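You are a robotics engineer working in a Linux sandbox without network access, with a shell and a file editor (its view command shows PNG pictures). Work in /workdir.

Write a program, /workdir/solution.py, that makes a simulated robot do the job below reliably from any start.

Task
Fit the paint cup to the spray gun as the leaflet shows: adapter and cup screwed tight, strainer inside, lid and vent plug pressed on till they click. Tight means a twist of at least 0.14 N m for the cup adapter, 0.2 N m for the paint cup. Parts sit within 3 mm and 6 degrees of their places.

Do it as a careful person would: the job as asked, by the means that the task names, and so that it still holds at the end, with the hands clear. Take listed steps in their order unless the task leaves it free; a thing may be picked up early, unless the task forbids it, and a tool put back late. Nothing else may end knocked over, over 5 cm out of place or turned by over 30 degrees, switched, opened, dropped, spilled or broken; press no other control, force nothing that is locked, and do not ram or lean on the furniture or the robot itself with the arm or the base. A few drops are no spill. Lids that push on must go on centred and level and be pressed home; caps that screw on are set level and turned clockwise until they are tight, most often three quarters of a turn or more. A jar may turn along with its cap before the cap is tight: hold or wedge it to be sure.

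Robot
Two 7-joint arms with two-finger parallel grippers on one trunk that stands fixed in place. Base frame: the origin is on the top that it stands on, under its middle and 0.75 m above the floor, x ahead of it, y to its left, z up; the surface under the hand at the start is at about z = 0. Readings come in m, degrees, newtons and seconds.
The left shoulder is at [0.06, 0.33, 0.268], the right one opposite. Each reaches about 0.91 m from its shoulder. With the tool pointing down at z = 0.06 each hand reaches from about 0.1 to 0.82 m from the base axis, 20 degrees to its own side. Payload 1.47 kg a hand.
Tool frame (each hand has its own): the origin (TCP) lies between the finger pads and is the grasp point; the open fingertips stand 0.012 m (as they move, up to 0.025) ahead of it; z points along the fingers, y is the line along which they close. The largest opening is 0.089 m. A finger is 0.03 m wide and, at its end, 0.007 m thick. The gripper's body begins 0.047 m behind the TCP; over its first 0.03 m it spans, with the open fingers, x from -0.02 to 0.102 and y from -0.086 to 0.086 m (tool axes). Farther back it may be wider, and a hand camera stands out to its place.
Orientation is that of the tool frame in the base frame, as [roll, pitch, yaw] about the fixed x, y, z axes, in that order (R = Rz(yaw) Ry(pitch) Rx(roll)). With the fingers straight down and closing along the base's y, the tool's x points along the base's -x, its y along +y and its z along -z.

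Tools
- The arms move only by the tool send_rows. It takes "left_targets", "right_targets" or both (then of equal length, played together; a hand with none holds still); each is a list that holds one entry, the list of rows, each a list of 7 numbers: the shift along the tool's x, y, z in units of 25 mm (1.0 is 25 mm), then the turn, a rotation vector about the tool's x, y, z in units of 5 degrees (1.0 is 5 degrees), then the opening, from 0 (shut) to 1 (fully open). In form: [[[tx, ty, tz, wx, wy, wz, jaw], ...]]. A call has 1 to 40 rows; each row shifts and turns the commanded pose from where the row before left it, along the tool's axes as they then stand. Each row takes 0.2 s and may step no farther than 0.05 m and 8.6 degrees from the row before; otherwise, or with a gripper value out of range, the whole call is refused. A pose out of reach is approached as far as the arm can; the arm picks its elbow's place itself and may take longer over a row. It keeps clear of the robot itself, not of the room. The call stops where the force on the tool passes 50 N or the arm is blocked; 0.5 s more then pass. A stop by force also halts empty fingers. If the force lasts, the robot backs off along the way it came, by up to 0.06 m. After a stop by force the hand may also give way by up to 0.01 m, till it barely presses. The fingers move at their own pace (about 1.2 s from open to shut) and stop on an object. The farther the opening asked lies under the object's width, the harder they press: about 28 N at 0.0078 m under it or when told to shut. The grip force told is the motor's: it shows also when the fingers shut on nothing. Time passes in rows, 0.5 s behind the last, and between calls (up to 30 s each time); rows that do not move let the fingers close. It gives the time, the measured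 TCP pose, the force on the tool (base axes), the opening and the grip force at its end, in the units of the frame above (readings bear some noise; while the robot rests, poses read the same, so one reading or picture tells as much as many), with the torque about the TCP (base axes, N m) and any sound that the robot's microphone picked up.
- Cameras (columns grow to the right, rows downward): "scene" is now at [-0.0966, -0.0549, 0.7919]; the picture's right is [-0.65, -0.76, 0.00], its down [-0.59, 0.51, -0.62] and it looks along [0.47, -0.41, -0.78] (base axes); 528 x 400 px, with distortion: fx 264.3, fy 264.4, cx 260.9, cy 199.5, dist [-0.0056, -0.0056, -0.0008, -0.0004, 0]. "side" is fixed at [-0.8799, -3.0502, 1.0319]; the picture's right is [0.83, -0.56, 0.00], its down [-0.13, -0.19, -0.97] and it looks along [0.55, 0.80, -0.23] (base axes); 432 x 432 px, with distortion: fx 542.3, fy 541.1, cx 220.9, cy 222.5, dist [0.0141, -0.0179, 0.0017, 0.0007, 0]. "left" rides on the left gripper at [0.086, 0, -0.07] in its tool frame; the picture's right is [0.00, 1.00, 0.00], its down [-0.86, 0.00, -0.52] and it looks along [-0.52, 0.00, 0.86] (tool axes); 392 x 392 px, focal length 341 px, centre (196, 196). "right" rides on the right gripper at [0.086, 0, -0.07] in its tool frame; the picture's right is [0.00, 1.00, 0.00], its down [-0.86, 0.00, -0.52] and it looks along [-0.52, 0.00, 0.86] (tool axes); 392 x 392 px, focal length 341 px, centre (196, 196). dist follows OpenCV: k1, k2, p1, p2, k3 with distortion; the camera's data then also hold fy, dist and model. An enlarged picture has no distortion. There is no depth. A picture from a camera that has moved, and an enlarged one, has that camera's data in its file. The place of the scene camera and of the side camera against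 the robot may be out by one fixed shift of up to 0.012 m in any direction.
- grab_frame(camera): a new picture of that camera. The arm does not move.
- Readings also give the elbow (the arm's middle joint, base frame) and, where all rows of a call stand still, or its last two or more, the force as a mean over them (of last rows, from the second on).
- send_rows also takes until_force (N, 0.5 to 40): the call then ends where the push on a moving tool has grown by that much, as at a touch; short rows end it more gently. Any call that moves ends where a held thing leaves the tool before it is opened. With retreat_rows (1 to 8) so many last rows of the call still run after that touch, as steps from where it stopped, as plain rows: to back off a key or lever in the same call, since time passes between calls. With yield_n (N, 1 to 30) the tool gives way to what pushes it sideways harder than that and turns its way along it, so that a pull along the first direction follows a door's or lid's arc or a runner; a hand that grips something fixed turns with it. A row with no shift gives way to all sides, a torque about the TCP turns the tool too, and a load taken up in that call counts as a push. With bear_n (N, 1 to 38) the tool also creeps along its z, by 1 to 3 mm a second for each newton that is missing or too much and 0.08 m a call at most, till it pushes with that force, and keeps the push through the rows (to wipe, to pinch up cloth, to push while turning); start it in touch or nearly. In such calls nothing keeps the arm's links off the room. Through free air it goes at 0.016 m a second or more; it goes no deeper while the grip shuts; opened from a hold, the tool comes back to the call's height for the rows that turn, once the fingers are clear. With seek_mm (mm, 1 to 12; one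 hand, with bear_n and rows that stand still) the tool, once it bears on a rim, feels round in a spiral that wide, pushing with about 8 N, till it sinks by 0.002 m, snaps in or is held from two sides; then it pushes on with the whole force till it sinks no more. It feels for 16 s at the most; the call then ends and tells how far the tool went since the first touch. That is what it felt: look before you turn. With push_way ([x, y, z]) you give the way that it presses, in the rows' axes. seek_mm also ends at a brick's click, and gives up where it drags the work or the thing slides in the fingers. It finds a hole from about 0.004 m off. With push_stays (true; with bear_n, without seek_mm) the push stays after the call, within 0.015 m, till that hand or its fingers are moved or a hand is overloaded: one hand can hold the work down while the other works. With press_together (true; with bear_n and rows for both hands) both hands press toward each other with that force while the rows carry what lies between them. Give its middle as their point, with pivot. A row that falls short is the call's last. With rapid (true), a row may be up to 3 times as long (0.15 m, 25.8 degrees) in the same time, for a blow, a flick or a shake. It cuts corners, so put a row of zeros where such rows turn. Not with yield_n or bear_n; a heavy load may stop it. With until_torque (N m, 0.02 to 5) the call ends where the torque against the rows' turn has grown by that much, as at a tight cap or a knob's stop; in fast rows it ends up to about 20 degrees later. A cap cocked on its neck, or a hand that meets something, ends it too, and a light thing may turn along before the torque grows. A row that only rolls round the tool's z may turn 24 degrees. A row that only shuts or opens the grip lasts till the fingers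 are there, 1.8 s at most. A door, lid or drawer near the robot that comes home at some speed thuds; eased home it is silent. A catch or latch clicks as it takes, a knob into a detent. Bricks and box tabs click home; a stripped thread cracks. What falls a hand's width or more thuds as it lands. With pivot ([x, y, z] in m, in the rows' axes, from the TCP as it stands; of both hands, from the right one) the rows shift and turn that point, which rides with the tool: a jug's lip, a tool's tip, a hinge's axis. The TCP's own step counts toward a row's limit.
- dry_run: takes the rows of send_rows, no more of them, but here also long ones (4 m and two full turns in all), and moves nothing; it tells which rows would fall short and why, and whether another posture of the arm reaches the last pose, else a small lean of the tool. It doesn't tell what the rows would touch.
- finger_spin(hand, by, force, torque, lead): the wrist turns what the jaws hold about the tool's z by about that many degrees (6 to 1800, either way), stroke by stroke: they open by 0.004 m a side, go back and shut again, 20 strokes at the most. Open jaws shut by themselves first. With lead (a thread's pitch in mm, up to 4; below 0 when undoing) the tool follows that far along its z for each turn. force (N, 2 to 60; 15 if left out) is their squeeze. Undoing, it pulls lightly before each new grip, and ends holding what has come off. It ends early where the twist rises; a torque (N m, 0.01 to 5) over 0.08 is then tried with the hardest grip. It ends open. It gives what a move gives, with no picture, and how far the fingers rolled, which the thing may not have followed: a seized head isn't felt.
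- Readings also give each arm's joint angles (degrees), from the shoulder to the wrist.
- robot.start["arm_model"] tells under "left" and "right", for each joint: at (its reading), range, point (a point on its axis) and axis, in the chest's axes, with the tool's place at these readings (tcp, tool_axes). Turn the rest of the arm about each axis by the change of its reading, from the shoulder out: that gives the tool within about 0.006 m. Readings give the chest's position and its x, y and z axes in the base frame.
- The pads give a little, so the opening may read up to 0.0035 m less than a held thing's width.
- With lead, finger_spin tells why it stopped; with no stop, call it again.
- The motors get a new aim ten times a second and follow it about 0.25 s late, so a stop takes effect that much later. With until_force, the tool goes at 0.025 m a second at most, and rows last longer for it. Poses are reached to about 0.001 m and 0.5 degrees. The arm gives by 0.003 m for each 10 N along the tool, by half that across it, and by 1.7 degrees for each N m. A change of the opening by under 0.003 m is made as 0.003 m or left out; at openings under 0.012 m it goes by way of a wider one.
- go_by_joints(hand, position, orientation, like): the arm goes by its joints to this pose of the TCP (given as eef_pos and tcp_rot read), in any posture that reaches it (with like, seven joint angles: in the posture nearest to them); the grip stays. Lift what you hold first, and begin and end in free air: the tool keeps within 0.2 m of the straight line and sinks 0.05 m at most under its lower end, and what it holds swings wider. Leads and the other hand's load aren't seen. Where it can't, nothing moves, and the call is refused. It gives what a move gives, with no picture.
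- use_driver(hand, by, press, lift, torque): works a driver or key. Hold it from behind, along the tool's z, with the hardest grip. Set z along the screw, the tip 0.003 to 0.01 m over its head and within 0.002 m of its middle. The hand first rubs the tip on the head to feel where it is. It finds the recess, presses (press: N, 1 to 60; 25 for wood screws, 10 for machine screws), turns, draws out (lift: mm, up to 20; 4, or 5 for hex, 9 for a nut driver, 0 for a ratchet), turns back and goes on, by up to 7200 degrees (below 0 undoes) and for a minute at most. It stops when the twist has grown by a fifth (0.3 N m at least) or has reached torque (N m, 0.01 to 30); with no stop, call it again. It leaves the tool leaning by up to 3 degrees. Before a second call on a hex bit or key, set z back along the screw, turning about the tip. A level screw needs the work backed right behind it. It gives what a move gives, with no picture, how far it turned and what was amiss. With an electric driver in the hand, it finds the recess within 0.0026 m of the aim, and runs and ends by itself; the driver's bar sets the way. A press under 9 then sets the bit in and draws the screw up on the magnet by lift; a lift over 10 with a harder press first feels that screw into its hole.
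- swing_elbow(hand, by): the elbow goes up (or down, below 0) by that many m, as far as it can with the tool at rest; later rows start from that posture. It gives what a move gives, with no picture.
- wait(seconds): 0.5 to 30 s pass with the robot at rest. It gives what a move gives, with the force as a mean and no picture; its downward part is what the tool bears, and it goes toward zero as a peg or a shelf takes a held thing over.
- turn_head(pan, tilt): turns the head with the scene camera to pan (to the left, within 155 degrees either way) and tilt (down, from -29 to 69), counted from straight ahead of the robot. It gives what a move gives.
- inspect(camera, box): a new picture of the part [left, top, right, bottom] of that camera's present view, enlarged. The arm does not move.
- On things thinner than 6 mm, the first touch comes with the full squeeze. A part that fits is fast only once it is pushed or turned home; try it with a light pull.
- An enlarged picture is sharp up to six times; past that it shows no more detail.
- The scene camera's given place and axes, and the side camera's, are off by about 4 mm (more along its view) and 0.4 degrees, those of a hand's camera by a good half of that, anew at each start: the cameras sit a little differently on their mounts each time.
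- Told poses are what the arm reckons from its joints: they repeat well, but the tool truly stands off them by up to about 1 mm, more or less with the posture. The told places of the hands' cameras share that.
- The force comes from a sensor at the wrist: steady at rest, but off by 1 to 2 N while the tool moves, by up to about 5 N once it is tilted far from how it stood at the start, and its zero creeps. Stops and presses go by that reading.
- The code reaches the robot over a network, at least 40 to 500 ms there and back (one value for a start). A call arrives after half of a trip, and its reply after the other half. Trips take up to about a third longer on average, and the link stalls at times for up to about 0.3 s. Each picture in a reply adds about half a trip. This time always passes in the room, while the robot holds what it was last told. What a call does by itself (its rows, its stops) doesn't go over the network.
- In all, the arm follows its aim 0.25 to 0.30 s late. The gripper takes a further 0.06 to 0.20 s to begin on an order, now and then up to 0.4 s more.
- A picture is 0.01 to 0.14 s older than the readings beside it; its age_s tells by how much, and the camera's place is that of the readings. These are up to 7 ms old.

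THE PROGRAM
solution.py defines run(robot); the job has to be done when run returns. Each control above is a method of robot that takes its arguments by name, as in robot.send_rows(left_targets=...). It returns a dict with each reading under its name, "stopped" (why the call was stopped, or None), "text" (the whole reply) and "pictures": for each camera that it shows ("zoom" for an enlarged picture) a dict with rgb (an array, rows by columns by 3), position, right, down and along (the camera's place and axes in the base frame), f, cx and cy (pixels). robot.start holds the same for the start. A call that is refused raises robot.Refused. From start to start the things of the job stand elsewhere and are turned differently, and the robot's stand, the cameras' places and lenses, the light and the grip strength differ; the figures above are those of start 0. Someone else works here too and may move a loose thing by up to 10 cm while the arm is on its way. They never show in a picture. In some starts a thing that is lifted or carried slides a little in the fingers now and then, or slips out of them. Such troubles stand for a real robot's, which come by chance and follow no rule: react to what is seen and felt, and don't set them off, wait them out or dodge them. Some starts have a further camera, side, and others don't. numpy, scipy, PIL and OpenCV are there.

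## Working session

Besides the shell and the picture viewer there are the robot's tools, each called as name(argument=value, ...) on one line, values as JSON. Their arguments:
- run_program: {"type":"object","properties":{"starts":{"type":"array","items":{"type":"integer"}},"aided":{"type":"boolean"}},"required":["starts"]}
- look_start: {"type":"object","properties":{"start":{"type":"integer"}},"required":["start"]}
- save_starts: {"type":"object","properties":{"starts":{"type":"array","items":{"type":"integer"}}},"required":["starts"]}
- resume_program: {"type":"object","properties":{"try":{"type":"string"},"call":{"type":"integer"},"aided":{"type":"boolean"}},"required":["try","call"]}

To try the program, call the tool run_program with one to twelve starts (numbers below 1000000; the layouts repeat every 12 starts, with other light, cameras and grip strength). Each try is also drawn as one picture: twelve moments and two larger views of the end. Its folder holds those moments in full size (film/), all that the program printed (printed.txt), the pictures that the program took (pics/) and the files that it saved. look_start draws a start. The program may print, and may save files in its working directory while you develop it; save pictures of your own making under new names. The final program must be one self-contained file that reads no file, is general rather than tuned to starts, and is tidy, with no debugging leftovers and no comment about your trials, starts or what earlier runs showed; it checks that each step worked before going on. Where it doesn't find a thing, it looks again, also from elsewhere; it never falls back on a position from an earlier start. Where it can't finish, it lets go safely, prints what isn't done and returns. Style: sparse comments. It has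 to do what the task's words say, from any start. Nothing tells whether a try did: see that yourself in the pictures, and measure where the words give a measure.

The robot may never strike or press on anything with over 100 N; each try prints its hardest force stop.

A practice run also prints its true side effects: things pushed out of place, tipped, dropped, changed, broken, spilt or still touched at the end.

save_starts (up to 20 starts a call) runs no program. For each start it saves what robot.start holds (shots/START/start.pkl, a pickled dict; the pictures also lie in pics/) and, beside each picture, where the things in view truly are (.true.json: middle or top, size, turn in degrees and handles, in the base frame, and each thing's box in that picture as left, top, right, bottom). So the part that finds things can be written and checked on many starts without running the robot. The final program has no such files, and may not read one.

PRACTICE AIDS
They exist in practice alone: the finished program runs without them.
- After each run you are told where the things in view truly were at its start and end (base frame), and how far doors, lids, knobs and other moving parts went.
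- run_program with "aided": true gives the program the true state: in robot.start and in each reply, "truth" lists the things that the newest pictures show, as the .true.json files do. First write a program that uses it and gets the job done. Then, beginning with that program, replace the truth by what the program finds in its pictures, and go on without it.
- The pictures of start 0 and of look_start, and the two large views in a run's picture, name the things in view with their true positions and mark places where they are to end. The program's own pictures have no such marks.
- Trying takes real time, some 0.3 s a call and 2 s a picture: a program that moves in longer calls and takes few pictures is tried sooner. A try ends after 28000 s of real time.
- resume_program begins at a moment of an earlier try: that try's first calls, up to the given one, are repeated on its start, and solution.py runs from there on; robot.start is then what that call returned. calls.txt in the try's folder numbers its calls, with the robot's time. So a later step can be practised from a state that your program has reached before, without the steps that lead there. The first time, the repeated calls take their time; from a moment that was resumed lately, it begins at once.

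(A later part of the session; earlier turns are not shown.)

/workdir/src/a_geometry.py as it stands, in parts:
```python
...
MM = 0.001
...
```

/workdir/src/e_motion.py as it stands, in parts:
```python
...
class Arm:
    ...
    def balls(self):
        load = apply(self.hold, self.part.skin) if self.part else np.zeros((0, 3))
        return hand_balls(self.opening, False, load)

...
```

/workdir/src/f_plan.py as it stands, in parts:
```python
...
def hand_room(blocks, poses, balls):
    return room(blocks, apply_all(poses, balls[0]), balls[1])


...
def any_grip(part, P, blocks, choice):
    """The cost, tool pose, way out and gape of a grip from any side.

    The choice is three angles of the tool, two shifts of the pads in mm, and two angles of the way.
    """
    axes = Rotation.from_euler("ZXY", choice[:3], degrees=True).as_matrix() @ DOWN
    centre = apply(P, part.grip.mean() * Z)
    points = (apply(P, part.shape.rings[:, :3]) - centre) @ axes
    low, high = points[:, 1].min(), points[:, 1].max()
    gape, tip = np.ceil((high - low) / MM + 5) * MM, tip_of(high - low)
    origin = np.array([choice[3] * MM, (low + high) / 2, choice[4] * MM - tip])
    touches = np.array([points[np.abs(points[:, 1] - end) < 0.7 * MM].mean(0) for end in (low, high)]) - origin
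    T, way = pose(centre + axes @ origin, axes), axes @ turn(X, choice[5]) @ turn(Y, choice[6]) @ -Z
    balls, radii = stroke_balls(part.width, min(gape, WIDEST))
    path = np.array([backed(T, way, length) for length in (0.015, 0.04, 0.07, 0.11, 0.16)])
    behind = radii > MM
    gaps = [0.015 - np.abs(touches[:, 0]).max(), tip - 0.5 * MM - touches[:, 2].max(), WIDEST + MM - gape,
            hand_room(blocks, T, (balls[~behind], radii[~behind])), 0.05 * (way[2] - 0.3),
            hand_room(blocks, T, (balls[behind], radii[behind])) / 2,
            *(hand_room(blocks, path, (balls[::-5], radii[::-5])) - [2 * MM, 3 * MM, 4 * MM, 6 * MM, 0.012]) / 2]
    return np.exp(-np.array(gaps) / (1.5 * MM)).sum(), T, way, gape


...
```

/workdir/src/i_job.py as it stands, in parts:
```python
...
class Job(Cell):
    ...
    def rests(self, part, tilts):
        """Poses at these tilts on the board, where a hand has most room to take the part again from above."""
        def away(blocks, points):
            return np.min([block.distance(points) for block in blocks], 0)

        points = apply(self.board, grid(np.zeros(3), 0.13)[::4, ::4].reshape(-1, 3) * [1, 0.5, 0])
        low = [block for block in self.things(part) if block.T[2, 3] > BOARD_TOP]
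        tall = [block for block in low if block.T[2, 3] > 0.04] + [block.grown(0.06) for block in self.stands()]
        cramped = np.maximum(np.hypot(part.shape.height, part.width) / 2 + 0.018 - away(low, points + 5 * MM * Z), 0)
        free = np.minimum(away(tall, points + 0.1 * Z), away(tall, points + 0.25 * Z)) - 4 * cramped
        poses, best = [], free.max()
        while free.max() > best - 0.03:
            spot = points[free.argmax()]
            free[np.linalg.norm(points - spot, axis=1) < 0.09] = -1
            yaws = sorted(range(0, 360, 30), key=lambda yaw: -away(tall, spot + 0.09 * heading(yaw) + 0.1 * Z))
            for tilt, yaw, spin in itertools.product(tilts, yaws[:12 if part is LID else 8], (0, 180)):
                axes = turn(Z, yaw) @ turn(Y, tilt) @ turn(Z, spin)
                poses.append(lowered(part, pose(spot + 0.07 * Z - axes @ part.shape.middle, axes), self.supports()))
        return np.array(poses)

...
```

```bash
cd /workdir && cat dev/t13.py dev/hooks.py dev/mock.py dev/build.py; ls runs | tail -30; ls runs/019_start4; cat dev/t18.py dev/t19.py
```

```text
exec(open('/workdir/dev/mock.py').read())
def d(r): return r and f'{r.cost:.2f} {r.pick.arm.side} {"SKEW " if abs(r.hold[1,2])>.1 else ""}lean {r.lean[0]:.0f} spin {r.lean[1]:.0f} hold {r.hold[:3,3]*1000} gape {r.gape*1000:.0f} pick {r.pick.cost:.2f} tilt {angle(r.pick.T[:3,2],-Z):.0f}'
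def fetch(job,part,verbose=True):
    for k in range(4):
        t=time.time(); g=job.plan(part,spun(job.on_gun(part.rest)),MOUNTING_LEANS)
        if verbose: print(part.name[-7:],round(angle(job.places[part][:3,2],Z)),d(g),f'{time.time()-t:.1f}s')
        if g: return k,g.cost
        t=time.time(); g=job.plan_relay(part)
        if verbose: print('   relay',d(g),f'{time.time()-t:.1f}s')
        if not g: return None
        P=job.places.pop(part); put=plan_put(g.pick.arm,part,g.hold,g.goals,job.obstacles(g.pick.arm),g.gape)
        job.places[part]=put.T@g.hold if put else P
        if verbose: print('   to',(inverse(job.board)@job.places[part])[:3,3]*1000)
if __name__=='__main__':
 for f in sys.argv[2:]:
  for run in sorted(glob.glob(f'runs/{f}*')):
    n=int(run.split('start')[1]); st=sorted(glob.glob(run+'/s*.pkl'),key=lambda s:int(s.split('/s')[-1][:-4]))[0]
    job=load_job(n,st); print('==',run)
    for k,part in enumerate(PARTS):
        if part not in job.places: print('missing',part.name); continue
        if str(k) in sys.argv[1]: fetch(job,part)
        job.fitted.append(part); job.set_on_gun(part,part.seat)
# ---- dev hooks
import time, pickle, traceback, os
np.set_printoptions(precision=2,suppress=True,linewidth=200)
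LOG=open('log.txt','w'); T0=time.time(); NCALL=[0]; NPIC=[0]; TRUTH={}
def note(*a):
    print(f'[{NCALL[0]} {time.time()-T0:.0f}s]',*a,file=LOG); LOG.flush()
def pp(T): return f"{T[:3,3]*1000} z{T[:3,2]}"
class Spy:
    def __init__(s,r): s._r=r; s.start=r.start; s.Refused=r.Refused; s.full=open('full.txt','w')
    def __getattr__(s,name):
        def f(**kw):
            short={k:(v if not k.endswith('targets') else (len(v[0]),np.sum(v[0],0)[:6]*[25,25,25,5,5,5],round(v[0][0][6],3))) for k,v in kw.items()}
            try: r=getattr(s._r,name)(**kw)
            except s._r.Refused as e:
                note('REFUSED',name,e,np.round(kw.get('like',0))); raise
            NCALL[0]+=1
            print(f'--- {NCALL[0]} {name} {short}\n'+r['text'],file=s.full); s.full.flush()
            for t in r.get('truth') or []: TRUTH[t['name']]=t
            if r.get('stopped') and not(kw.get('until_force') in(3,5) and 'as much as' in r['stopped']): note(name,'stopped:',r['stopped'][:110])
            for k in r:
                if 'sound' in k or 'heard' in k: note(name,k,r[k])
            if name=='go_by_joints':
                e=np.array(r[kw['hand']+'_joint angles'])-kw['like']
                if np.abs(e).max()>6: note('joint miss',e)
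            return r
        return f
def draw(fit,i,gamma=0.75):
    v=fit.views[i]; im=(255*(v.rgb[:,:,::-1]/255.)**gamma).astype('u1').copy()
    o=fit.outline(i)
    for (u,w),k in zip(o[4],o[2]):
        cv2.circle(im,(int(round(u*16)),int(round(w*16))),10,(0,255,0) if k else (255,0,255),-1,cv2.LINE_AA,4)
    return im
def show(tag,fit,T=None):
    os.makedirs('fits',exist_ok=True); NPIC[0]+=1
    cv2.imwrite(f'fits/{NPIC[0]:02d}_{tag}.jpg',np.hstack([draw(fit,i) for i in range(len(fit.views))]))
    note('fit',NPIC[0],tag,f'share {fit.share:.2f}',np.array(fit.shares),pp(fit.T),'moved',fit.moved[:3]*1000,np.degrees(fit.moved[3:6]))
def wrap(owner,name,after):
    g=owner if isinstance(owner,dict) else None
    f=g[name] if g is not None else getattr(owner,name)
    def w(*a,**k):
        t=time.process_time()
        try: r=f(*a,**k)
        except Trouble as e:
            note(name,'TROUBLE',e); raise
        after(r,a,time.process_time()-t); return r
    if g is not None: g[name]=w
    else: setattr(owner,name,w)
G=globals()
def _id(r,a,t):
    show('id_'+a[0].name[-4:].strip(),r); note('   colour',colouring(a[0],r.T,a[1]),'spot',a[2]*1000,'centre',apply(r.T,a[0].shape.middle)*1000,'tilt',round(angle(r.T[:3,2],Z),1),f'{t:.1f}s')
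    os.makedirs('data',exist_ok=True); pickle.dump((a[0].name,[(dict(rgb=v.rgb,f=v.f,cx=v.centre[0]+.5,cy=v.centre[1]+.5),v.T,v.white,v.front[::4,::4]) for v in a[1]],a[2],[(b.T,b.half) for b in a[3]]),open(f'data/id{NPIC[0]:02d}.pkl','wb'))
wrap(G,'identify',_id)
wrap(G,'find_board',lambda r,a,t:note('board',None if r is None else pp(r),f'{t:.1f}s'))
wrap(G,'find_gun',lambda r,a,t:note('gun',None if r is None else (r[:3,3]*1000,r[:3,0]),f'{t:.1f}s'))
wrap(G,'plan_grasp',lambda r,a,t:note('grasp',None if r is None else f'{r.cost:.2f} {r.pick.arm.side} {r.lean} hold {r.hold[:3,3]*1000} gape {r.gape*1000:.0f} pick {r.pick.cost:.2f} {pp(r.pick.T)} {np.degrees(r.pick.q).round()}',f'{t:.1f}s'))
wrap(Chain,'route',lambda r,a,t:t>2 and note('route',len(r),f'{t:.1f}s'))
wrap(Arm,'calibrate',lambda r,a,t:note('calibrated',a[0].side,(inverse(CAMERA)@a[0].mount)[:3,3]*1000))
wrap(Arm,'follow',lambda r,a,t:0)
wrap(Arm,'reach',lambda r,a,t:0)
wrap(Cell,'face',lambda r,a,t:0)
_balance=View.balance
def _b(s,w): s.white=np.array(w); _balance(s,w)
View.balance=_b
_run=run
def run(robot):
    try: _run(Spy(robot))
    except Exception:
        note(traceback.format_exc()); print('CRASH',traceback.format_exc()[-200:])
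    note('end')
import sys,inspect
def _bf(r,a,t):
    fr=[f.function for f in inspect.stack(0)[2:6]]; tag=[f for f in fr if f not in('sight','w')][0]
    show(tag,r); nm=[p.name for p in PARTS if p.shape is a[0]]
    if nm and nm[0] in TRUTH: note('    centre',apply(r.T,a[0].middle)*1000,'tilt',round(angle(r.T[:3,2],Z),1),'truth',np.array(TRUTH[nm[0]]['centre'])*1000,TRUTH[nm[0]]['tilt'])
    os.makedirs('data',exist_ok=True)
    pickle.dump(dict(tag=tag,name=nm[0] if nm else None,profile=list(zip(a[0].z/MM,a[0].r/MM,a[0].colours)),views=[(dict(rgb=v.rgb,f=v.f,cx=v.centre[0]+.5,cy=v.centre[1]+.5),v.T,v.white,v.front[::4,::4].astype('f2')) for v in a[1]],T=a[2],spread=a[3],axes=a[4] if len(a)>4 else np.eye(3),fit=r.T,truth=dict(TRUTH)),open(f'data/f{NPIC[0]:02d}.pkl','wb'))
wrap(G,'best_fit',_bf)
wrap(G,'plan_vantage',lambda r,a,t:note('vantage',None if r is None else (a[0].chain.forward(r)[0][0][:3,3]-a[1][:3,3])*1000))
for _n in ('pick','lay','insert','fasten','bring','screw','press','sight_load','sight_stack','check_on_gun','locate','survey','fetch'):
    wrap(Job,_n,lambda r,a,t,_n=_n:_n in('pick','lay','insert','fasten') and note('== done',_n,*[x.name for x in a if isinstance(x,Part)]))
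JOB=[None]; _init=Job.__init__
def _i(s,r): _init(s,r); JOB[0]=s
Job.__init__=_i
_call=Arm.call
def _c(s,name,**k):
    r=_call(s,name,**k); j=JOB[0]
    if name=='finger_spin': note('spin',k['by'],'rolled',r.get('fingers rolled'),'strokes',r.get('strokes'),s.T[:3,3]*1000,s.torque)
    elif j and j.gun is not None and (k.get('until_force') in(3,5) or 'bear_n' in k):
        w=(inverse(j.gun)@s.T@s.hold)[:3,3] if s.part else apply(inverse(j.gun)@s.T,tip_of(s.opening)*Z)
        note('touch',{a:b for a,b in k.items() if a in('bear_n','seek_mm')},'load' if s.part else 'tip',w*1000,'F',s.force,'M',s.torque)
        if 'seek_mm' in k: tail(r)
    return r
Arm.call=_c
for _n in ('mount','take_stock'):
    wrap(Job,_n,lambda r,a,t:save(a[0],f's{NCALL[0]}.pkl'))
wrap(G,'plan_put',lambda r,a,t:t>1.5 and note('put',r and round(r.cost,2),f'{t:.1f}s'))
def state(a,tag=''): note(tag,'T',a.T[:3,3]*1000,'F',a.force,'M',a.torque,'open',round(a.opening*1000,1))
def tail(r): note('   text:',' | '.join(l for l in r['text'].split('\n') if not l.startswith(('left_','right_','chest','head pan','left joints','right joints'))))
def save(job,name='state.pkl'):
    pickle.dump(dict(middle=job.middle,board=job.board,gun=job.gun,places={p.name:P for p,P in job.places.items()},fitted=[p.name for p in job.fitted],heights={p.name:h for p,h in job.heights.items()},arms={a.side:(a.mount,a.white,a.calibrated,a.gape,a.part and a.part.name,a.hold) for a in job.arms}),open(name,'wb')); note('saved',name)
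def restore(robot,name):
    d=pickle.load(open(name,'rb')); job=Job(robot); N={p.name:p for p in PARTS}; N[None]=None
    job.middle,job.board,job.gun=d['middle'],d['board'],d['gun']; job.places={N[k]:v for k,v in d['places'].items()}; job.fitted=[N[k] for k in d['fitted']]; job.heights={N[k]:v for k,v in d.get('heights',{}).items()}
    for a in job.arms:
        a.mount,a.white,a.calibrated,a.gape,p,a.hold=d['arms'][a.side]; a.part=N[p]; a.settled=False
    return job
def truth(*names): note('truth',[(n,TRUTH[n]['centre'],TRUTH[n]['yaw'],TRUTH[n]['tilt']) for n in names if n in TRUTH])
wrap(G,'slid_fit',lambda r,a,t:(show('slid',r),note(f'   {t:.1f}s')))
wrap(G,'plan_rescue',lambda r,a,t:note('rescue',r and (round(r.cost,2),r.pick.arm.side,r.lean,r.gape,pp(r.pick.T)),f'{t:.1f}s'))
exec(open('/workdir/dev/lib.py').read())
class Mock:
    class Refused(Exception): pass
    def __init__(s,i):
        s.start=pickle.load(open(f'/workdir/shots/{i}/start.pkl','rb')); s.r={k:v for k,v in s.start.items() if k.startswith(('left_','right_'))}; s.r.update(stopped=None,text=''); s.n=0
    def go_by_joints(s,hand,position,orientation,like):
        s.n+=1; s.r.update({hand+'_eef_pos':position,hand+'_tcp_rot':orientation,hand+'_joint angles':like}); return dict(s.r)
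    def wait(s,seconds): return dict(s.r)
def load_job(start,state):
    job=Job(Mock(start%12)); d=pickle.load(open(state,'rb')); N={p.name:p for p in PARTS}; N[None]=None
    job.middle,job.board,job.gun=d['middle'],d['board'],d['gun']; job.places={N[k]:v for k,v in d['places'].items()}; job.fitted=[N[k] for k in d['fitted']]
    for a in job.arms: a.q=job.park(a); a.T=a.chain.forward(a.q)[0][0]
    for p in job.fitted: job.set_on_gun(p,p.seat)
    return job
import glob,sys
src=''.join(open(f).read() for f in sorted(glob.glob('/workdir/src/[a-z]_*.py'))).rstrip()+'\n'
for extra in sys.argv[1:]: src+='\n\n'+open(f'/workdir/dev/{extra}.py').read()
open('/workdir/solution.py','w').write(src); compile(src,'solution.py','exec'); print(len(src.splitlines()),'lines')
004_start5
004_start6
004_start7
004_start8
004_start9
005_start0
006_start0
006_start17
006_start23
006_start4
006_start6
006_start9
007_start0
008_start0
008_start10
009_start10
010_start10
011_start6
012_start6
013_start6
014_start6
015_start6
016_start6
017_start6
018_start0
018_start6
019_start0
019_start1
019_start10
019_start4
calls.txt
data
film
film.png
fits
full.txt
log.txt
pics
printed.txt
s152.pkl
s218.pkl
s248.pkl
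s294.pkl
s371.pkl
s414.pkl
s440.pkl
s490.pkl
s519.pkl
s549.pkl
s82.pkl
solution.py
exec(open('/workdir/dev/mock.py').read())
job=load_job(10,'runs/019_start10/s103.pkl'); ims=[]
for n in ('026_right','032_right','221_left'):
    j=json.load(open(f'runs/019_start10/pics/{n}.json')); im=cv2.imread(f'runs/019_start10/pics/{n}.png')
    if not ims: print(j)
    c=j.get('camera',j); pic=dict(rgb=im[:,:,::-1],f=341,cx=196,cy=196); v=View(pic,camera_of(c))
    im=cv2.resize((255*(im/255.)**.7).astype('u1'),None,fx=2,fy=2,interpolation=cv2.INTER_CUBIC)
    for u in v.project(surface([MAST[2]],.01))[0]: cv2.circle(im,(int(u[0]*2),int(u[1]*2)),1,(0,255,0),-1)
    ims.append(im)
sheet(ims,3,size=600)
exec(open('/workdir/dev/lib.py').read())
out=pickle.load(open('runs/005_start0/out.pkl','rb'))
ims=[]
for name,r in out:
    if name not in ((0,.28),(90,.28),(90,'all'),(90,.65)): continue
    pic=r['pictures']['zoom']; v=View(pic,camera_of(pic)); T=pose([.35,.1,.4],turn(Z,-name[0])@DOWN)
    s=3; u,z=np.meshgrid(np.arange(-90*s,90*s)/s*MM,np.arange(30*s,-270*s,-1)/s*MM)
    P=np.dstack([u,0*u,z] if name[0]==0 else [0*u,u,z])
    im=v.sample(pic['rgb'],v.project(apply(T,P))[0]); im=(255*(im[:,:,::-1]/255.)**.8).astype('u1').copy()
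    for k in range(-80,81,20): cv2.line(im,((k+90)*s,0),((k+90)*s,900),(0,0,255),1); cv2.putText(im,str(k),((k+90)*s+2,12),0,.4,(0,0,255))
    for k in range(20,-270,-20): cv2.line(im,(0,(30-k)*s),(540,(30-k)*s),(255,0,0),1); cv2.putText(im,str(k),(0,(30-k)*s-2),0,.4,(255,0,0))
    ims.append(im); print(name,apply(inverse(T),v.eye))
cv2.imwrite('dev/a.png',np.hstack([ims[0],ims[2],ims[3]]))
for im,(k,w) in zip((ims[0],ims[2],ims[1]),((0,.025),(1,.025),(1,.058))):
    p=hand_balls(w,True)[0]; d=.32/(.32+p[:,1-k]); u=(p[:,k]*d*1000+(4 if k else -4)+90)*3; z=(30-((p[:,2]+.06)*d-.06)*1000)*3
    for a,b in zip(u,z): cv2.circle(im,(int(a),int(b)),1,(0,255,0),-1)
print(len(p),len(hand_balls(w,False)[0]))
cv2.imwrite('dev/a.png',np.hstack([ims[0],ims[2],ims[1]])[:620])
```

```bash
cd /workdir && time python dev/t13.py 01234 019_start0 019_start1 019_start4 018_start6 2>&1 | cut -c1-170
```

```text
== runs/019_start0
adapter 90 4.14 left lean 90 spin 170 hold [-13.2    0.    20.39] gape 32 pick 0.51 tilt 10 0.7s
trainer 0 2.17 right lean 0 spin 170 hold [-0.    0.   47.39] gape 25 pick 0.35 tilt 0 2.0s
int cup 0 1.36 right lean 0 spin 50 hold [-0.    0.   60.11] gape 70 pick 0.45 tilt 0 0.2s
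cup lid 0 4.27 right lean 0 spin 20 hold [-0.    0.   23.96] gape 75 pick 1.32 tilt 0 4.5s
nt plug 1 3.17 left lean 15 spin 70 hold [-14.56   0.    35.04] gape 29 pick 0.41 tilt 15 3.9s
== runs/019_start1
adapter 90 2.91 left lean 75 spin 180 hold [-9.85  0.   22.54] gape 39 pick 0.32 tilt 15 0.8s
trainer 0 2.84 left lean 15 spin 100 hold [-1.39  0.   48.47] gape 25 pick 0.46 tilt 15 6.3s
int cup 0 1.35 right lean 0 spin 250 hold [-0.    0.   60.11] gape 70 pick 0.52 tilt 0 0.2s
cup lid 11 3.60 right lean 30 spin 0 hold [-14.08   0.    19.19] gape 75 pick 0.58 tilt 41 3.8s
nt plug 90 None 0.5s
   relay 6.68 right lean 90 spin 170 hold [-24.2    0.    22.48] gape 22 pick 2.47 tilt 10 1.5s
   to [120.51 -25.52   7.36]
nt plug 90 5.37 right lean 90 spin 170 hold [-24.2    0.    22.48] gape 22 pick 0.69 tilt 10 0.6s
== runs/019_start10
adapter 180 None 0.1s
   relay 6.35 right lean -120 spin 180 hold [13.86  0.   14.39] gape 32 pick 0.51 tilt 60 1.8s
   to [ 61.86 -79.12  12.15]
adapter 90 3.07 left lean 90 spin 180 hold [-24.4    0.    18.39] gape 39 pick 0.36 tilt 0 1.2s
trainer 83 4.18 right lean 90 spin 180 hold [-38.2    0.    20.39] gape 18 pick 0.49 tilt 7 0.9s
int cup 90 2.32 right lean 60 spin 180 hold [-32.56   0.    31.61] gape 70 pick 0.64 tilt 30 0.2s
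cup lid 13 4.63 left lean -30 spin 0 hold [11.27  0.   17.19] gape 75 pick 0.84 tilt 17 1.0s
nt plug 90 None 0.1s
   relay 8.77 left SKEW lean 9 spin -57 hold [-3.19  3.15 22.99] gape 22 pick 1.64 tilt 11 34.9s
   to [124.74  18.23   7.33]
nt plug 90 6.49 left lean 90 spin 170 hold [-24.2    0.    22.48] gape 22 pick 1.85 tilt 10 1.5s
== runs/019_start4
adapter 90 3.25 left lean 90 spin 180 hold [-27.2    0.    16.39] gape 39 pick 0.43 tilt 0 0.6s
trainer 0 2.33 right lean 0 spin 210 hold [-0.    0.   47.39] gape 25 pick 0.63 tilt 0 3.2s
int cup 90 2.04 right lean 60 spin 180 hold [-66.16   0.    49.61] gape 70 pick 0.39 tilt 30 0.2s
cup lid 0 5.13 right lean 0 spin 140 hold [-0.    0.   23.96] gape 75 pick 2.26 tilt 0 6.7s
nt plug 90 None 0.7s
   relay 3.69 left lean -90 spin 10 hold [10.2   0.   22.48] gape 22 pick 0.68 tilt 10 1.9s
   to [-99.5  -45.01   7.33]
nt plug 90 None 0.1s
   relay 2.57 left lean 90 spin 180 hold [-10.2    0.    20.48] gape 29 pick 0.34 tilt 0 2.3s
   to [-99.5  -45.01   7.36]
nt plug 90 None 0.1s
   relay 2.40 left lean 90 spin 180 hold [-10.2    0.    20.48] gape 29 pick 0.34 tilt 0 1.5s
   to [-98.22 -49.76   7.36]
nt plug 90 4.04 left lean 90 spin 180 hold [-24.2    0.    20.48] gape 22 pick 0.50 tilt 0 0.6s
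== runs/018_start6
adapter 1 2.17 right lean 0 spin 240 hold [-0.    0.   36.39] gape 39 pick 0.53 tilt 1 0.4s
trainer 0 2.22 right lean 0 spin 10 hold [-0.    0.   47.39] gape 25 pick 0.46 tilt 0 2.2s
int cup 90 2.03 right lean 60 spin 180 hold [-32.56   0.    31.61] gape 70 pick 0.47 tilt 30 0.2s
cup lid 0 4.56 right lean 0 spin 10 hold [-0.    0.   23.96] gape 75 pick 1.68 tilt 0 5.6s
nt plug 0 3.64 left lean 30 spin 140 hold [-20.5    0.    33.74] gape 29 pick 0.45 tilt 30 6.1s
real	1m41.652s
user	1m42.909s
sys	0m0.210s
```

View /workdir/runs/019_start4/film.png

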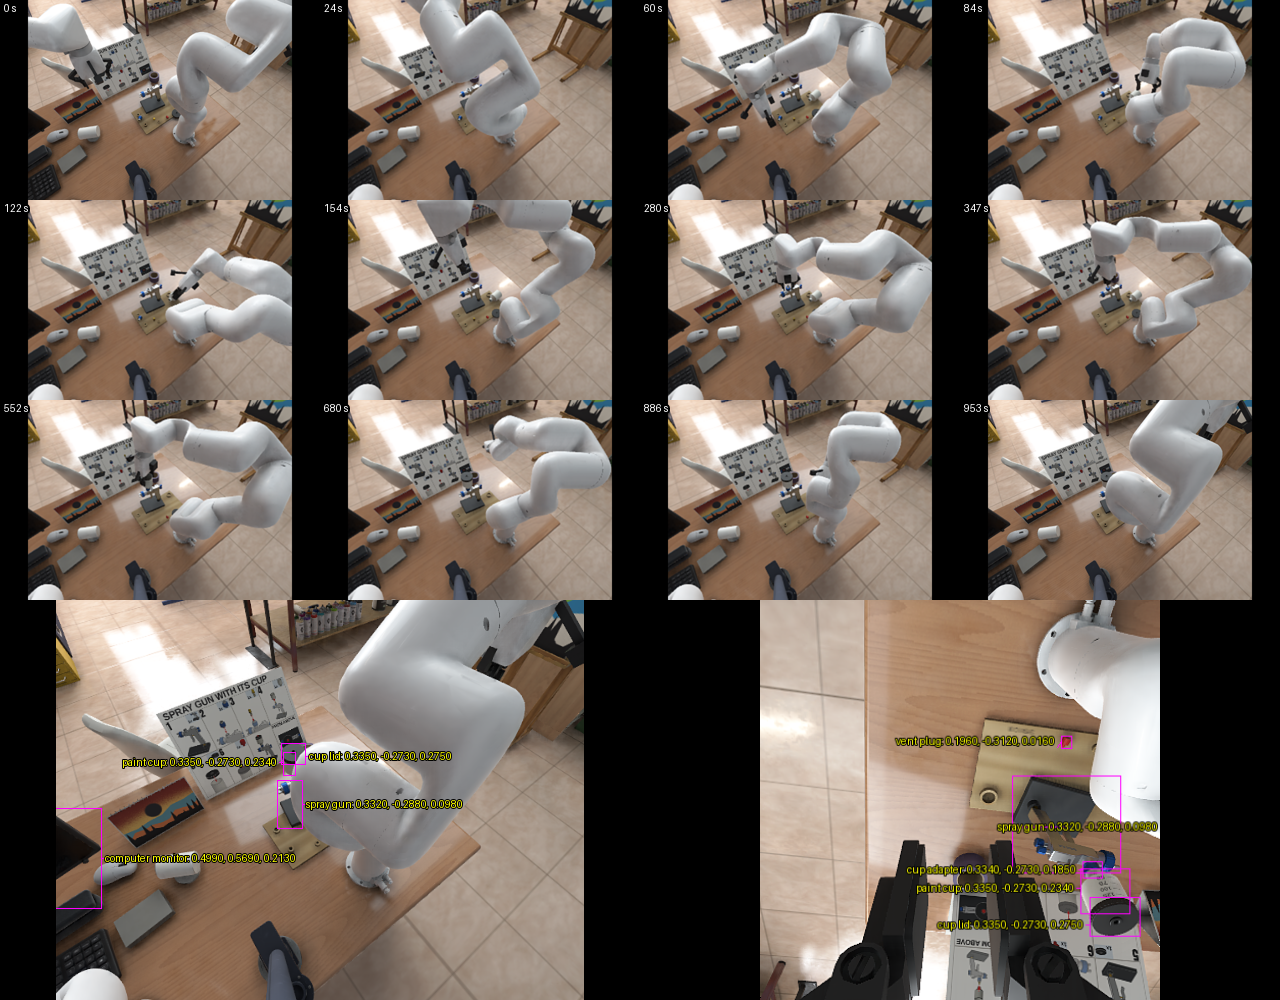

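```bash
cd /workdir && python - <<'E'
import re
s=open('src/i_job.py').read()
s=s.replace("""        cramped = np.maximum(np.hypot(part.shape.height, part.width) / 2 + 0.018 - away(low, points + 5 * MM * Z), 0)
        free = np.minimum(away(tall, points + 0.1 * Z), away(tall, points + 0.25 * Z)) - 4 * cramped
""","""        cramped = np.maximum(np.hypot(part.shape.height / 2 + 0.02, part.width / 2 + 0.02)
                             - away(low, points + 5 * MM * Z), 0)
        free = np.minimum(away(tall, points + 0.1 * Z), away(tall, points + 0.25 * Z)) - 10 * cramped
""")
open('src/i_job.py','w').write(s)
s=open('src/f_plan.py').read()
s=s.replace("hand_room(blocks, T, (balls[~behind], radii[~behind])), 0.05 * (way[2] - 0.3),","2 * hand_room(blocks, T, (balls[~behind], radii[~behind])) - MM, 0.05 * (way[2] - 0.3),")
open('src/f_plan.py','w').write(s)
E
(python dev/t13.py 4 019_start1 019_start4 2>&1 | cut -c1-170) & (for i in 1; do python dev/t13.py 4 019_start10 019_start10 019_start10 2>&1 | cut -c1-170; done) ; wait
```

```text
== runs/019_start1
nt plug 90 None 0.4s
   relay 2.88 right SKEW lean -1 spin 59 hold [-12.68  -3.44  21.5 ] gape 23 pick 1.82 tilt 1 12.5s
   to [124.81 -17.04   7.33]
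nt plug 90 4.82 right lean 90 spin 180 hold [-24.2    0.    20.48] gape 29 pick 1.50 tilt 0 0.5s
== runs/019_start10
nt plug 90 None 0.1s
   relay 6.64 left SKEW lean -1 spin 123 hold [ 3.19 -3.03 23.95] gape 22 pick 1.52 tilt 13 17.4s
   to [ 79.5  -64.99   7.33]
nt plug 90 6.14 left lean 90 spin 190 hold [-24.2    0.    22.48] gape 22 pick 1.47 tilt 10 1.3s
== runs/019_start4
nt plug 90 None 0.6s
   relay 3.89 left lean -90 spin 10 hold [10.2   0.   22.48] gape 22 pick 0.68 tilt 10 1.7s
   to [-70.5  -24.99   7.33]
nt plug 90 3.88 left lean 90 spin 180 hold [-24.2    0.    20.48] gape 29 pick 0.50 tilt 0 0.5s
== runs/019_start10
nt plug 90 None 0.1s
   relay 8.22 left SKEW lean -35 spin 66 hold [11.23 -9.47 23.74] gape 27 pick 1.01 tilt 36 12.4s
   to [ 79.5  -64.99   7.33]
nt plug 90 6.58 left lean 90 spin 190 hold [-24.2    0.    22.48] gape 22 pick 1.75 tilt 10 1.3s
== runs/019_start10
nt plug 90 None 0.2s
   relay 5.53 left SKEW lean -3 spin 116 hold [ 1.23 -4.42 24.93] gape 23 pick 1.12 tilt 12 7.6s
   to [ 79.5  -64.99   7.33]
nt plug 90 6.42 left lean -90 spin 0 hold [24.2   0.   20.48] gape 29 pick 1.33 tilt 0 1.8s
== runs/019_start10
nt plug 90 None 0.1s
   relay 6.67 left SKEW lean -40 spin 76 hold [12.26 -9.16 22.51] gape 27 pick 1.56 tilt 40 13.6s
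   to [ 79.5  -64.99   7.33]
nt plug 90 6.28 left lean -90 spin 0 hold [24.2   0.   20.48] gape 29 pick 1.28 tilt 0 1.2s
```

```bash
cd /workdir && python dev/build.py hooks
```

```text
1938 lines
```

run_program(starts=[0,1,2,3,4,5,7,8,9,10,11], aided=true)

```text
start 0: the program ran to its end; ended at 798 s after 440 calls; force stops 0; side effects: none; picture: runs/020_start0/film.png
truly, at the start (base frame, m): spray gun middle [0.27, -0.294, 0.098], turned -93.0 degrees; paint strainer middle [0.34, -0.196, 0.017], turned -16.0 degrees; cup adapter middle [0.192, -0.206, 0.021], turned 1.0 degrees; paint cup middle [0.289, -0.428, 0.05], turned -93.0 degrees; cup lid middle [0.211, -0.429, 0.016], turned 168.0 degrees; vent plug middle [0.176, -0.248, 0.02], turned -93.0 degrees; purple tape roll middle [0.511, -0.432, 0.023], turned 90.0 degrees; desk calendar middle [0.565, 0.095, 0.064], turned 94.0 degrees; webcam middle [0.351, 0.108, 0.044], turned 90.0 degrees; spray gun board middle [0.239, -0.302, 0.015], turned -93.0 degrees; spray gun leaflet middle [0.648, -0.25, 0.133], turned -90.0 degrees; computer monitor power button middle [0.491, 0.303, 0.084], slid to -0.0 (shut 0.0, open 0.004); computer mouse middle [0.465, 0.27, 0.019], turned 170.0 degrees
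truly, at the end (base frame, m): spray gun middle [0.271, -0.293, 0.098], turned -93.0 degrees; paint strainer middle [0.271, -0.277, 0.199], turned -140.0 degrees; cup adapter middle [0.271, -0.278, 0.185], turned 75.0 degrees; paint cup middle [0.271, -0.278, 0.234], turned 10.0 degrees; cup lid middle [0.271, -0.278, 0.275], turned -43.0 degrees; vent plug middle [0.366, -0.075, 0.01], turned -100.0 degrees; spray gun board middle [0.24, -0.302, 0.015], turned -93.0 degrees
truly, parts that move: computer monitor power button slides from 0 (shut) to 4 (open) mm: -0 at the start, -0 to -0 on the way, -0 at the end
Looking again: the cup lid is not where it was.
CRASH arm.look(apply(P, part.shape.middle), 1.15 * max(part.shape.height, part.width) + 0.02).hide(blocks)
                             ^^^^^^^^^^
AttributeError: 'NoneType' object has no attribute 'shape'

start 1: the program ran to its end; ended at 794 s after 515 calls; force stops 0; side effects: none; picture: runs/020_start1/film.png
truly, at the start (base frame, m): spray gun middle [0.299, -0.279, 0.098], turned -93.0 degrees; cup adapter middle [0.262, -0.102, 0.013], turned 51.0 degrees; paint cup middle [0.318, -0.413, 0.05], turned -93.0 degrees; cup lid middle [0.188, -0.434, 0.013], turned 64.0 degrees; webcam middle [0.351, 0.108, 0.044], turned 90.0 degrees; purple tape roll middle [0.511, -0.432, 0.023], turned 90.0 degrees; desk calendar middle [0.565, 0.095, 0.064], turned 94.0 degrees; spray gun board middle [0.269, -0.287, 0.015], turned -93.0 degrees; spray gun leaflet middle [0.649, -0.262, 0.133], turned -90.0 degrees; portable hard drive middle [0.29, 0.24, 0.011], turned 98.0 degrees; computer mouse middle [0.465, 0.27, 0.019], turned 170.0 degrees
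truly, at the end (base frame, m): spray gun middle [0.303, -0.274, 0.098], turned -90.0 degrees; cup adapter middle [0.303, -0.259, 0.185], turned -25.0 degrees; paint cup middle [0.303, -0.259, 0.234], turned -130.0 degrees; cup lid middle [0.303, -0.259, 0.275], turned -45.0 degrees; vent plug middle [0.303, -0.259, 0.285], turned 130.0 degrees
Looking again: the gun is not where it was.
The adapter, strainer, cup, lid and vent plug are fitted.

start 2: the program ran to its end; ended at 1178 s after 541 calls; force stops 0; side effects: none; picture: runs/020_start2/film.png
truly, at the start (base frame, m): spray gun middle [0.308, -0.3, 0.098], turned -89.0 degrees; cup adapter middle [0.285, -0.195, 0.021], turned 10.0 degrees; paint cup middle [0.336, -0.432, 0.05], turned -89.0 degrees; cup lid middle [0.196, -0.406, 0.016], turned 116.0 degrees; purple tape roll middle [0.511, -0.432, 0.023], turned 90.0 degrees; webcam middle [0.351, 0.108, 0.044], turned 90.0 degrees; desk calendar middle [0.565, 0.095, 0.064], turned 94.0 degrees; spray gun board middle [0.278, -0.31, 0.015], turned -89.0 degrees; spray gun leaflet middle [0.648, -0.25, 0.133], turned -90.0 degrees; portable hard drive middle [0.29, 0.24, 0.011], turned 98.0 degrees; computer monitor power button middle [0.491, 0.303, 0.084], slid to -0.0 (shut 0.0, open 0.004)
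truly, at the end (base frame, m): spray gun middle [0.309, -0.299, 0.098], turned -89.0 degrees; cup adapter middle [0.308, -0.284, 0.185], turned 47.0 degrees; paint cup middle [0.308, -0.284, 0.234], turned -104.0 degrees; cup lid middle [0.308, -0.284, 0.275], turned 105.0 degrees; vent plug middle [0.216, -0.306, 0.016], turned 152.0 degrees
truly, parts that move: computer monitor power button slides from 0 (shut) to 4 (open) mm: -0 at the start, -0 to -0 on the way, -0 at the end
Looking again: no free way for the arm.
Looking again: no free way for the arm.
Looking again: no free way for the arm.
Looking again: no free way for the arm.
Looking again: no free way for the arm.
Stopped, as no free way for the arm. Not fitted: vent plug.

start 3: the program ran to its end; ended at 666 s after 396 calls; force stops 0; side effects: none; picture: runs/020_start3/film.png
truly, at the start (base frame, m): spray gun middle [0.349, -0.299, 0.098], turned -177.0 degrees; cup adapter middle [0.345, -0.211, 0.021], turned -64.0 degrees; paint cup middle [0.325, -0.419, 0.05], turned -94.0 degrees; cup lid middle [0.18, -0.379, 0.015], turned -32.0 degrees; purple tape roll middle [0.511, -0.432, 0.023], turned 90.0 degrees; desk calendar middle [0.565, 0.095, 0.064], turned 94.0 degrees; webcam middle [0.351, 0.108, 0.044], turned 90.0 degrees; spray gun leaflet middle [0.648, -0.25, 0.133], turned -90.0 degrees; spray gun board middle [0.279, -0.293, 0.015], turned -94.0 degrees; computer mouse middle [0.465, 0.27, 0.019], turned 170.0 degrees; portable hard drive middle [0.29, 0.24, 0.011], turned 98.0 degrees
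truly, at the end (base frame, m): spray gun middle [0.35, -0.298, 0.098], turned -177.0 degrees; paint cup middle [0.365, -0.297, 0.234], turned 40.0 degrees; cup lid middle [0.365, -0.297, 0.275], turned 129.0 degrees; vent plug middle [0.365, -0.297, 0.285], turned 87.0 degrees
The adapter, strainer, cup, lid and vent plug are fitted.

start 4: the program ran to its end; ended at 842 s after 447 calls; force stops 0; side effects: none; picture: runs/020_start4/film.png
truly, at the start (base frame, m): spray gun middle [0.332, -0.289, 0.098], turned -98.0 degrees; paint strainer middle [0.224, -0.234, 0.025], turned 41.0 degrees; cup adapter middle [0.283, -0.171, 0.021], turned 147.0 degrees; paint cup middle [0.284, -0.433, 0.036], turned -92.0 degrees; cup lid middle [0.181, -0.376, 0.016], turned -34.0 degrees; vent plug middle [0.196, -0.312, 0.016], turned -48.0 degrees; webcam middle [0.351, 0.108, 0.044], turned 90.0 degrees; desk calendar middle [0.565, 0.095, 0.064], turned 94.0 degrees; spray gun leaflet middle [0.648, -0.25, 0.133], turned -90.0 degrees; spray gun board middle [0.267, -0.302, 0.015], turned -90.0 degrees
truly, at the end (base frame, m): spray gun middle [0.332, -0.289, 0.098], turned -99.0 degrees; cup adapter middle [0.335, -0.274, 0.185], turned 66.0 degrees; paint cup middle [0.335, -0.274, 0.234], turned -15.0 degrees; cup lid middle [0.335, -0.274, 0.275], turned -49.0 degrees; vent plug middle [0.564, 0.441, 0.008], turned -100.0 degrees
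truly, parts that move: computer monitor power button slides from 0 (shut) to 4 (open) mm: -0 at the start, -0 to -0 on the way, -0 at the end
Looking again: the paint cup is not where it was.
Looking again: no free way for the arm.
CRASH ion.py", line 1533, in plan
    P, blocks = self.places[part], self.things(part) + self.beyond() + self.stands()
                ~~~~~~~~~~~^^^^^^
KeyError: <<run_path>.Part object at 0x7f4571aee2c0>

start 5: the program ran to its end; ended at 1501 s after 905 calls; force stops 0; side effects: none; picture: runs/020_start5/film.png
truly, at the start (base frame, m): spray gun middle [0.331, -0.27, 0.098], turned 106.0 degrees; cup adapter middle [0.242, -0.086, 0.012], turned 109.0 degrees; paint cup middle [0.303, -0.577, 0.028], turned 92.0 degrees; webcam middle [0.351, 0.108, 0.044], turned 90.0 degrees; desk calendar middle [0.565, 0.095, 0.064], turned 94.0 degrees; computer monitor power button middle [0.491, 0.303, 0.084], slid to -0.0 (shut 0.0, open 0.004)
truly, at the end (base frame, m): spray gun middle [0.333, -0.27, 0.098], turned 106.0 degrees; cup adapter middle [0.337, -0.285, 0.185], turned 73.0 degrees; paint cup middle [0.337, -0.285, 0.234], turned 132.0 degrees; cup lid middle [0.337, -0.285, 0.275], turned 79.0 degrees; vent plug middle [0.337, -0.285, 0.285], turned 162.0 degrees
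truly, parts that move: computer monitor power button slides from 0 (shut) to 4 (open) mm: -0 at the start, -0 to -0 on the way, -0 at the end
Looking again: the paint cup is not to be found.
Looking again: the paint cup is not to be found.
Looking again: the vent plug is not where it was.
The adapter, strainer, cup, lid and vent plug are fitted.

start 7: the program ran to its end; ended at 688 s after 411 calls; force stops 0; side effects: none; picture: runs/020_start7/film.png
truly, at the start (base frame, m): spray gun middle [0.312, -0.261, 0.098], turned 52.0 degrees; paint strainer middle [0.178, -0.188, 0.025], turned -24.0 degrees; cup adapter middle [0.188, -0.27, 0.021], turned -6.0 degrees; paint cup middle [0.328, -0.397, 0.05], turned -81.0 degrees; cup lid middle [0.21, -0.416, 0.016], turned 91.0 degrees; vent plug middle [0.213, -0.099, 0.007], turned -63.0 degrees; desk calendar middle [0.565, 0.095, 0.064], turned 94.0 degrees; webcam middle [0.351, 0.108, 0.044], turned 90.0 degrees; purple tape roll middle [0.511, -0.432, 0.023], turned 90.0 degrees; spray gun leaflet middle [0.648, -0.25, 0.133], turned -90.0 degrees; computer monitor power button middle [0.491, 0.303, 0.084], slid to -0.0 (shut 0.0, open 0.004); computer mouse middle [0.465, 0.27, 0.019], turned 170.0 degrees
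truly, at the end (base frame, m): spray gun middle [0.312, -0.261, 0.098], turned 52.0 degrees; paint strainer middle [0.178, -0.188, 0.025], turned -24.0 degrees; cup adapter middle [0.188, -0.27, 0.021], turned -6.0 degrees; paint cup middle [0.328, -0.397, 0.05], turned -81.0 degrees; cup lid middle [0.21, -0.416, 0.016], turned 91.0 degrees; vent plug middle [0.213, -0.099, 0.007], turned -63.0 degrees
truly, parts that move: computer monitor power button slides from 0 (shut) to 4 (open) mm: -0 at the start, -0 to -0 on the way, -0 at the end
Looking again: the left hand stopped 15 mm short (None).
Looking again: the left hand stopped 14 mm short (None).
Looking again: the right hand stopped 5 mm short (None).
Looking again: the left hand stopped 12 mm short (None).
Looking again: the right hand stopped 13 mm short (None).
Stopped, as the left hand stopped 12 mm short (None). Not fitted: cup adapter, paint strainer, paint cup, cup lid, vent plug.

start 8: the program ran to its end; ended at 879 s after 587 calls; force stops 0; side effects: none; picture: runs/020_start8/film.png
truly, at the start (base frame, m): spray gun middle [0.2, -0.011, 0.098], turned -92.0 degrees; cup adapter middle [0.296, 0.127, 0.013], turned -11.0 degrees; paint cup middle [0.184, -0.246, 0.028], turned -94.0 degrees; cup lid middle [0.114, -0.17, 0.016], turned 93.0 degrees; vent plug middle [0.124, -0.032, 0.016], turned -118.0 degrees; spray gun leaflet middle [0.598, 0.0, 0.133], turned -90.0 degrees; purple tape roll middle [0.461, -0.182, 0.023], turned 90.0 degrees; webcam middle [0.301, 0.358, 0.044], turned 90.0 degrees; desk calendar middle [0.515, 0.345, 0.064], turned 94.0 degrees; spray gun board middle [0.17, -0.02, 0.015], turned -92.0 degrees
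truly, at the end (base frame, m): spray gun middle [0.2, -0.012, 0.098], turned -92.0 degrees; paint strainer middle [0.201, 0.004, 0.199], turned -9.0 degrees; paint cup middle [0.201, 0.003, 0.234], turned -74.0 degrees; cup lid middle [0.201, 0.003, 0.275], turned -123.0 degrees; vent plug middle [0.201, 0.003, 0.285], turned 68.0 degrees
Looking again: the cup adapter does not sit right.
The adapter, strainer, cup, lid and vent plug are fitted.

start 9: the program ran to its end; ended at 599 s after 454 calls; force stops 0; side effects: none; picture: runs/020_start9/film.png
truly, at the start (base frame, m): spray gun middle [0.275, -0.286, 0.098], turned -97.0 degrees; cup adapter middle [0.188, -0.302, 0.021], turned -103.0 degrees; paint cup middle [0.285, -0.421, 0.05], turned -97.0 degrees; cup lid middle [0.187, -0.427, 0.016], turned -110.0 degrees; webcam middle [0.351, 0.108, 0.044], turned 90.0 degrees; desk calendar middle [0.565, 0.095, 0.064], turned 94.0 degrees; spray gun board middle [0.244, -0.292, 0.015], turned -97.0 degrees
truly, at the end (base frame, m): spray gun middle [0.275, -0.286, 0.098], turned -97.0 degrees; paint strainer middle [0.172, -0.34, 0.025], turned 16.0 degrees; cup adapter middle [0.188, -0.302, 0.021], turned -103.0 degrees; paint cup middle [0.285, -0.421, 0.05], turned -97.0 degrees; cup lid middle [0.187, -0.427, 0.016], turned -110.0 degrees
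truly, parts that move: computer monitor power button slides from 0 (shut) to 4 (open) mm: -0 at the start, -0 to -0 on the way, -0 at the end
Looking again: the right hand stopped 60 mm short (None).
Looking again: no free way for the arm.
Looking again: the right hand stopped 54 mm short (None).
Looking again: the right arm finds no way.
Looking again: the right arm finds no way.
Stopped, as the right arm finds no way. Not fitted: cup adapter, paint strainer, paint cup, cup lid, vent plug.

start 10: the program ran to its end; ended at 1319 s after 844 calls; force stops 0; side effects: none; picture: runs/020_start10/film.png
truly, at the start (base frame, m): spray gun middle [0.18, -0.06, 0.098], turned -90.0 degrees; paint strainer middle [0.082, 0.106, 0.006], turned -12.0 degrees; cup adapter middle [0.037, -0.139, 0.017], turned -164.0 degrees; paint cup middle [0.225, -0.307, 0.028], turned -96.0 degrees; cup lid middle [0.087, -0.23, 0.014], turned 149.0 degrees; vent plug middle [0.101, -0.032, 0.016], turned -78.0 degrees; spray gun leaflet middle [0.548, -0.05, 0.133], turned -90.0 degrees; purple tape roll middle [0.411, -0.232, 0.023], turned 90.0 degrees; desk calendar middle [0.465, 0.295, 0.064], turned 94.0 degrees; spray gun board middle [0.15, -0.07, 0.015], turned -90.0 degrees
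truly, at the end (base frame, m): spray gun middle [0.183, -0.06, 0.098], turned -90.0 degrees; paint cup middle [0.183, -0.045, 0.234], turned -137.0 degrees; cup lid middle [0.183, -0.045, 0.275], turned 167.0 degrees; vent plug middle [0.183, -0.045, 0.285], turned -67.0 degrees
truly, parts that move: computer monitor power button slides from 0 (shut) to 4 (open) mm: -0 at the start, -0 to -0 on the way, -0 at the end
Looking again: the right hand stopped 15 mm short (None).
Looking again: the top of the cup lid is not where it should be.
Looking again: the left hand stopped 12 mm short (stopped in row 3 (left hand): the arm was blocked (forearm on something outside); the commanded pose is now the measured one).
Looking again: the left hand stopped 12 mm short (stopped in row 3 (left hand): the arm was blocked (forearm on something outside); the commanded pose is now the measured one).
Looking again: the left hand stopped 14 mm short (stopped in row 4 (left hand): the arm was blocked (forearm on something outside); the commanded pose is now the measured one).
The adapter, strainer, cup, lid and vent plug are fitted.

start 11: the program ran to its end; ended at 195 s after 113 calls; force stops 0; side effects: gun adapter is still touched; picture: runs/020_start11/film.png
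truly, at the start (base frame, m): spray gun middle [0.291, -0.228, 0.098], turned -147.0 degrees; paint strainer middle [0.198, -0.131, 0.025], turned -47.0 degrees; cup adapter middle [0.163, -0.175, 0.021], turned 113.0 degrees; paint cup middle [0.367, -0.497, 0.028], turned -69.0 degrees; cup lid middle [0.212, -0.411, 0.016], turned -96.0 degrees; vent plug middle [0.177, -0.351, 0.016], turned -164.0 degrees; webcam middle [0.351, 0.108, 0.044], turned 90.0 degrees; desk calendar middle [0.565, 0.095, 0.064], turned 94.0 degrees
truly, at the end (base frame, m): spray gun middle [0.291, -0.228, 0.098], turned -147.0 degrees; paint strainer middle [0.198, -0.131, 0.025], turned -47.0 degrees; cup adapter middle [-0.139, 0.205, 0.971], turned 30.0 degrees; paint cup middle [0.367, -0.497, 0.028], turned -69.0 degrees; cup lid middle [0.212, -0.411, 0.016], turned -96.0 degrees; vent plug middle [0.176, -0.351, 0.016], turned -152.0 degrees
Looking again: there is no place to lay the cup adapter down.
Looking again: there is no place to lay the cup adapter down.
Looking again: there is no place to lay the cup adapter down.
Looking again: there is no place to lay the cup adapter down.
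Looking again: there is no place to lay the cup adapter down.
Stopped, as there is no place to lay the cup adapter down. Not fitted: cup adapter, paint strainer, paint cup, cup lid, vent plug.
```

```bash
cd /workdir; cat dev/show.py; tail -42 runs/020_start0/log.txt | cut -c1-200
```

```text
import sys,glob,re
pat=sys.argv[2] if len(sys.argv)>2 else '.'
for d in sorted(glob.glob(f'/workdir/runs/{sys.argv[1]}*')):
    print('=====',d.split('/')[-1])
    for l in open(d+'/log.txt'):
        if re.search(pat,l): print(re.sub(r'\s+',' ',l.replace('[ ','['))[:230])
[423 784s]     centre [ 175.73 -249.18  108.35] tilt 0.5 truth [ 176. -248.  108.] 2
[423 784s] == done pick vent plug
[429 792s] joint miss [-0.6  -0.46  1.77  1.24 -4.75  0.54  6.07]
[435 798s] go_by_joints stopped: stopped (right hand): the held thing left the tool; the commanded pose is now the measured one
[435 798s] go_by_joints heard thud
[436 800s] follow TROUBLE the vent plug slipped out of the hand
[440 803s] Traceback (most recent call last):
  File "solution.py", line 1895, in run
    try: _run(Spy(robot))
         ~~~~^^^^^^^^^^^^
  File "solution.py", line 1821, in run
    job.mount(part)
    ~~~~~~~~~^^^^^^
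  File "solution.py", line 1871, in w
    try: r=f(*a,**k)
           ~^^^^^^^^
  File "solution.py", line 1797, in mount
    self.insert(arm)
    ~~~~~~~~~~~^^^^^
  File "solution.py", line 1871, in w
    try: r=f(*a,**k)
           ~^^^^^^^^
  File "solution.py", line 1667, in insert
    part, put = arm.part, self.bring(arm)
                          ~~~~~~~~~~^^^^^
  File "solution.py", line 1871, in w
    try: r=f(*a,**k)
           ~^^^^^^^^
  File "solution.py", line 1645, in bring
    if self.sight_load(arm) > 4 * MM:
       ~~~~~~~~~~~~~~~^^^^^
  File "solution.py", line 1871, in w
    try: r=f(*a,**k)
           ~^^^^^^^^
  File "solution.py", line 1511, in sight_load
    fit = self.sight(arm, part, P, [1.5, 0.3, 1.5, 0.3, 3, 0.3], self.things(), arm.T[:3, :3])
  File "solution.py", line 1486, in sight
    view = arm.look(apply(P, part.shape.middle), 1.15 * max(part.shape.height, part.width) + 0.02).hide(blocks)
                             ^^^^^^^^^^
AttributeError: 'NoneType' object has no attribute 'shape'

[440 803s] end
```

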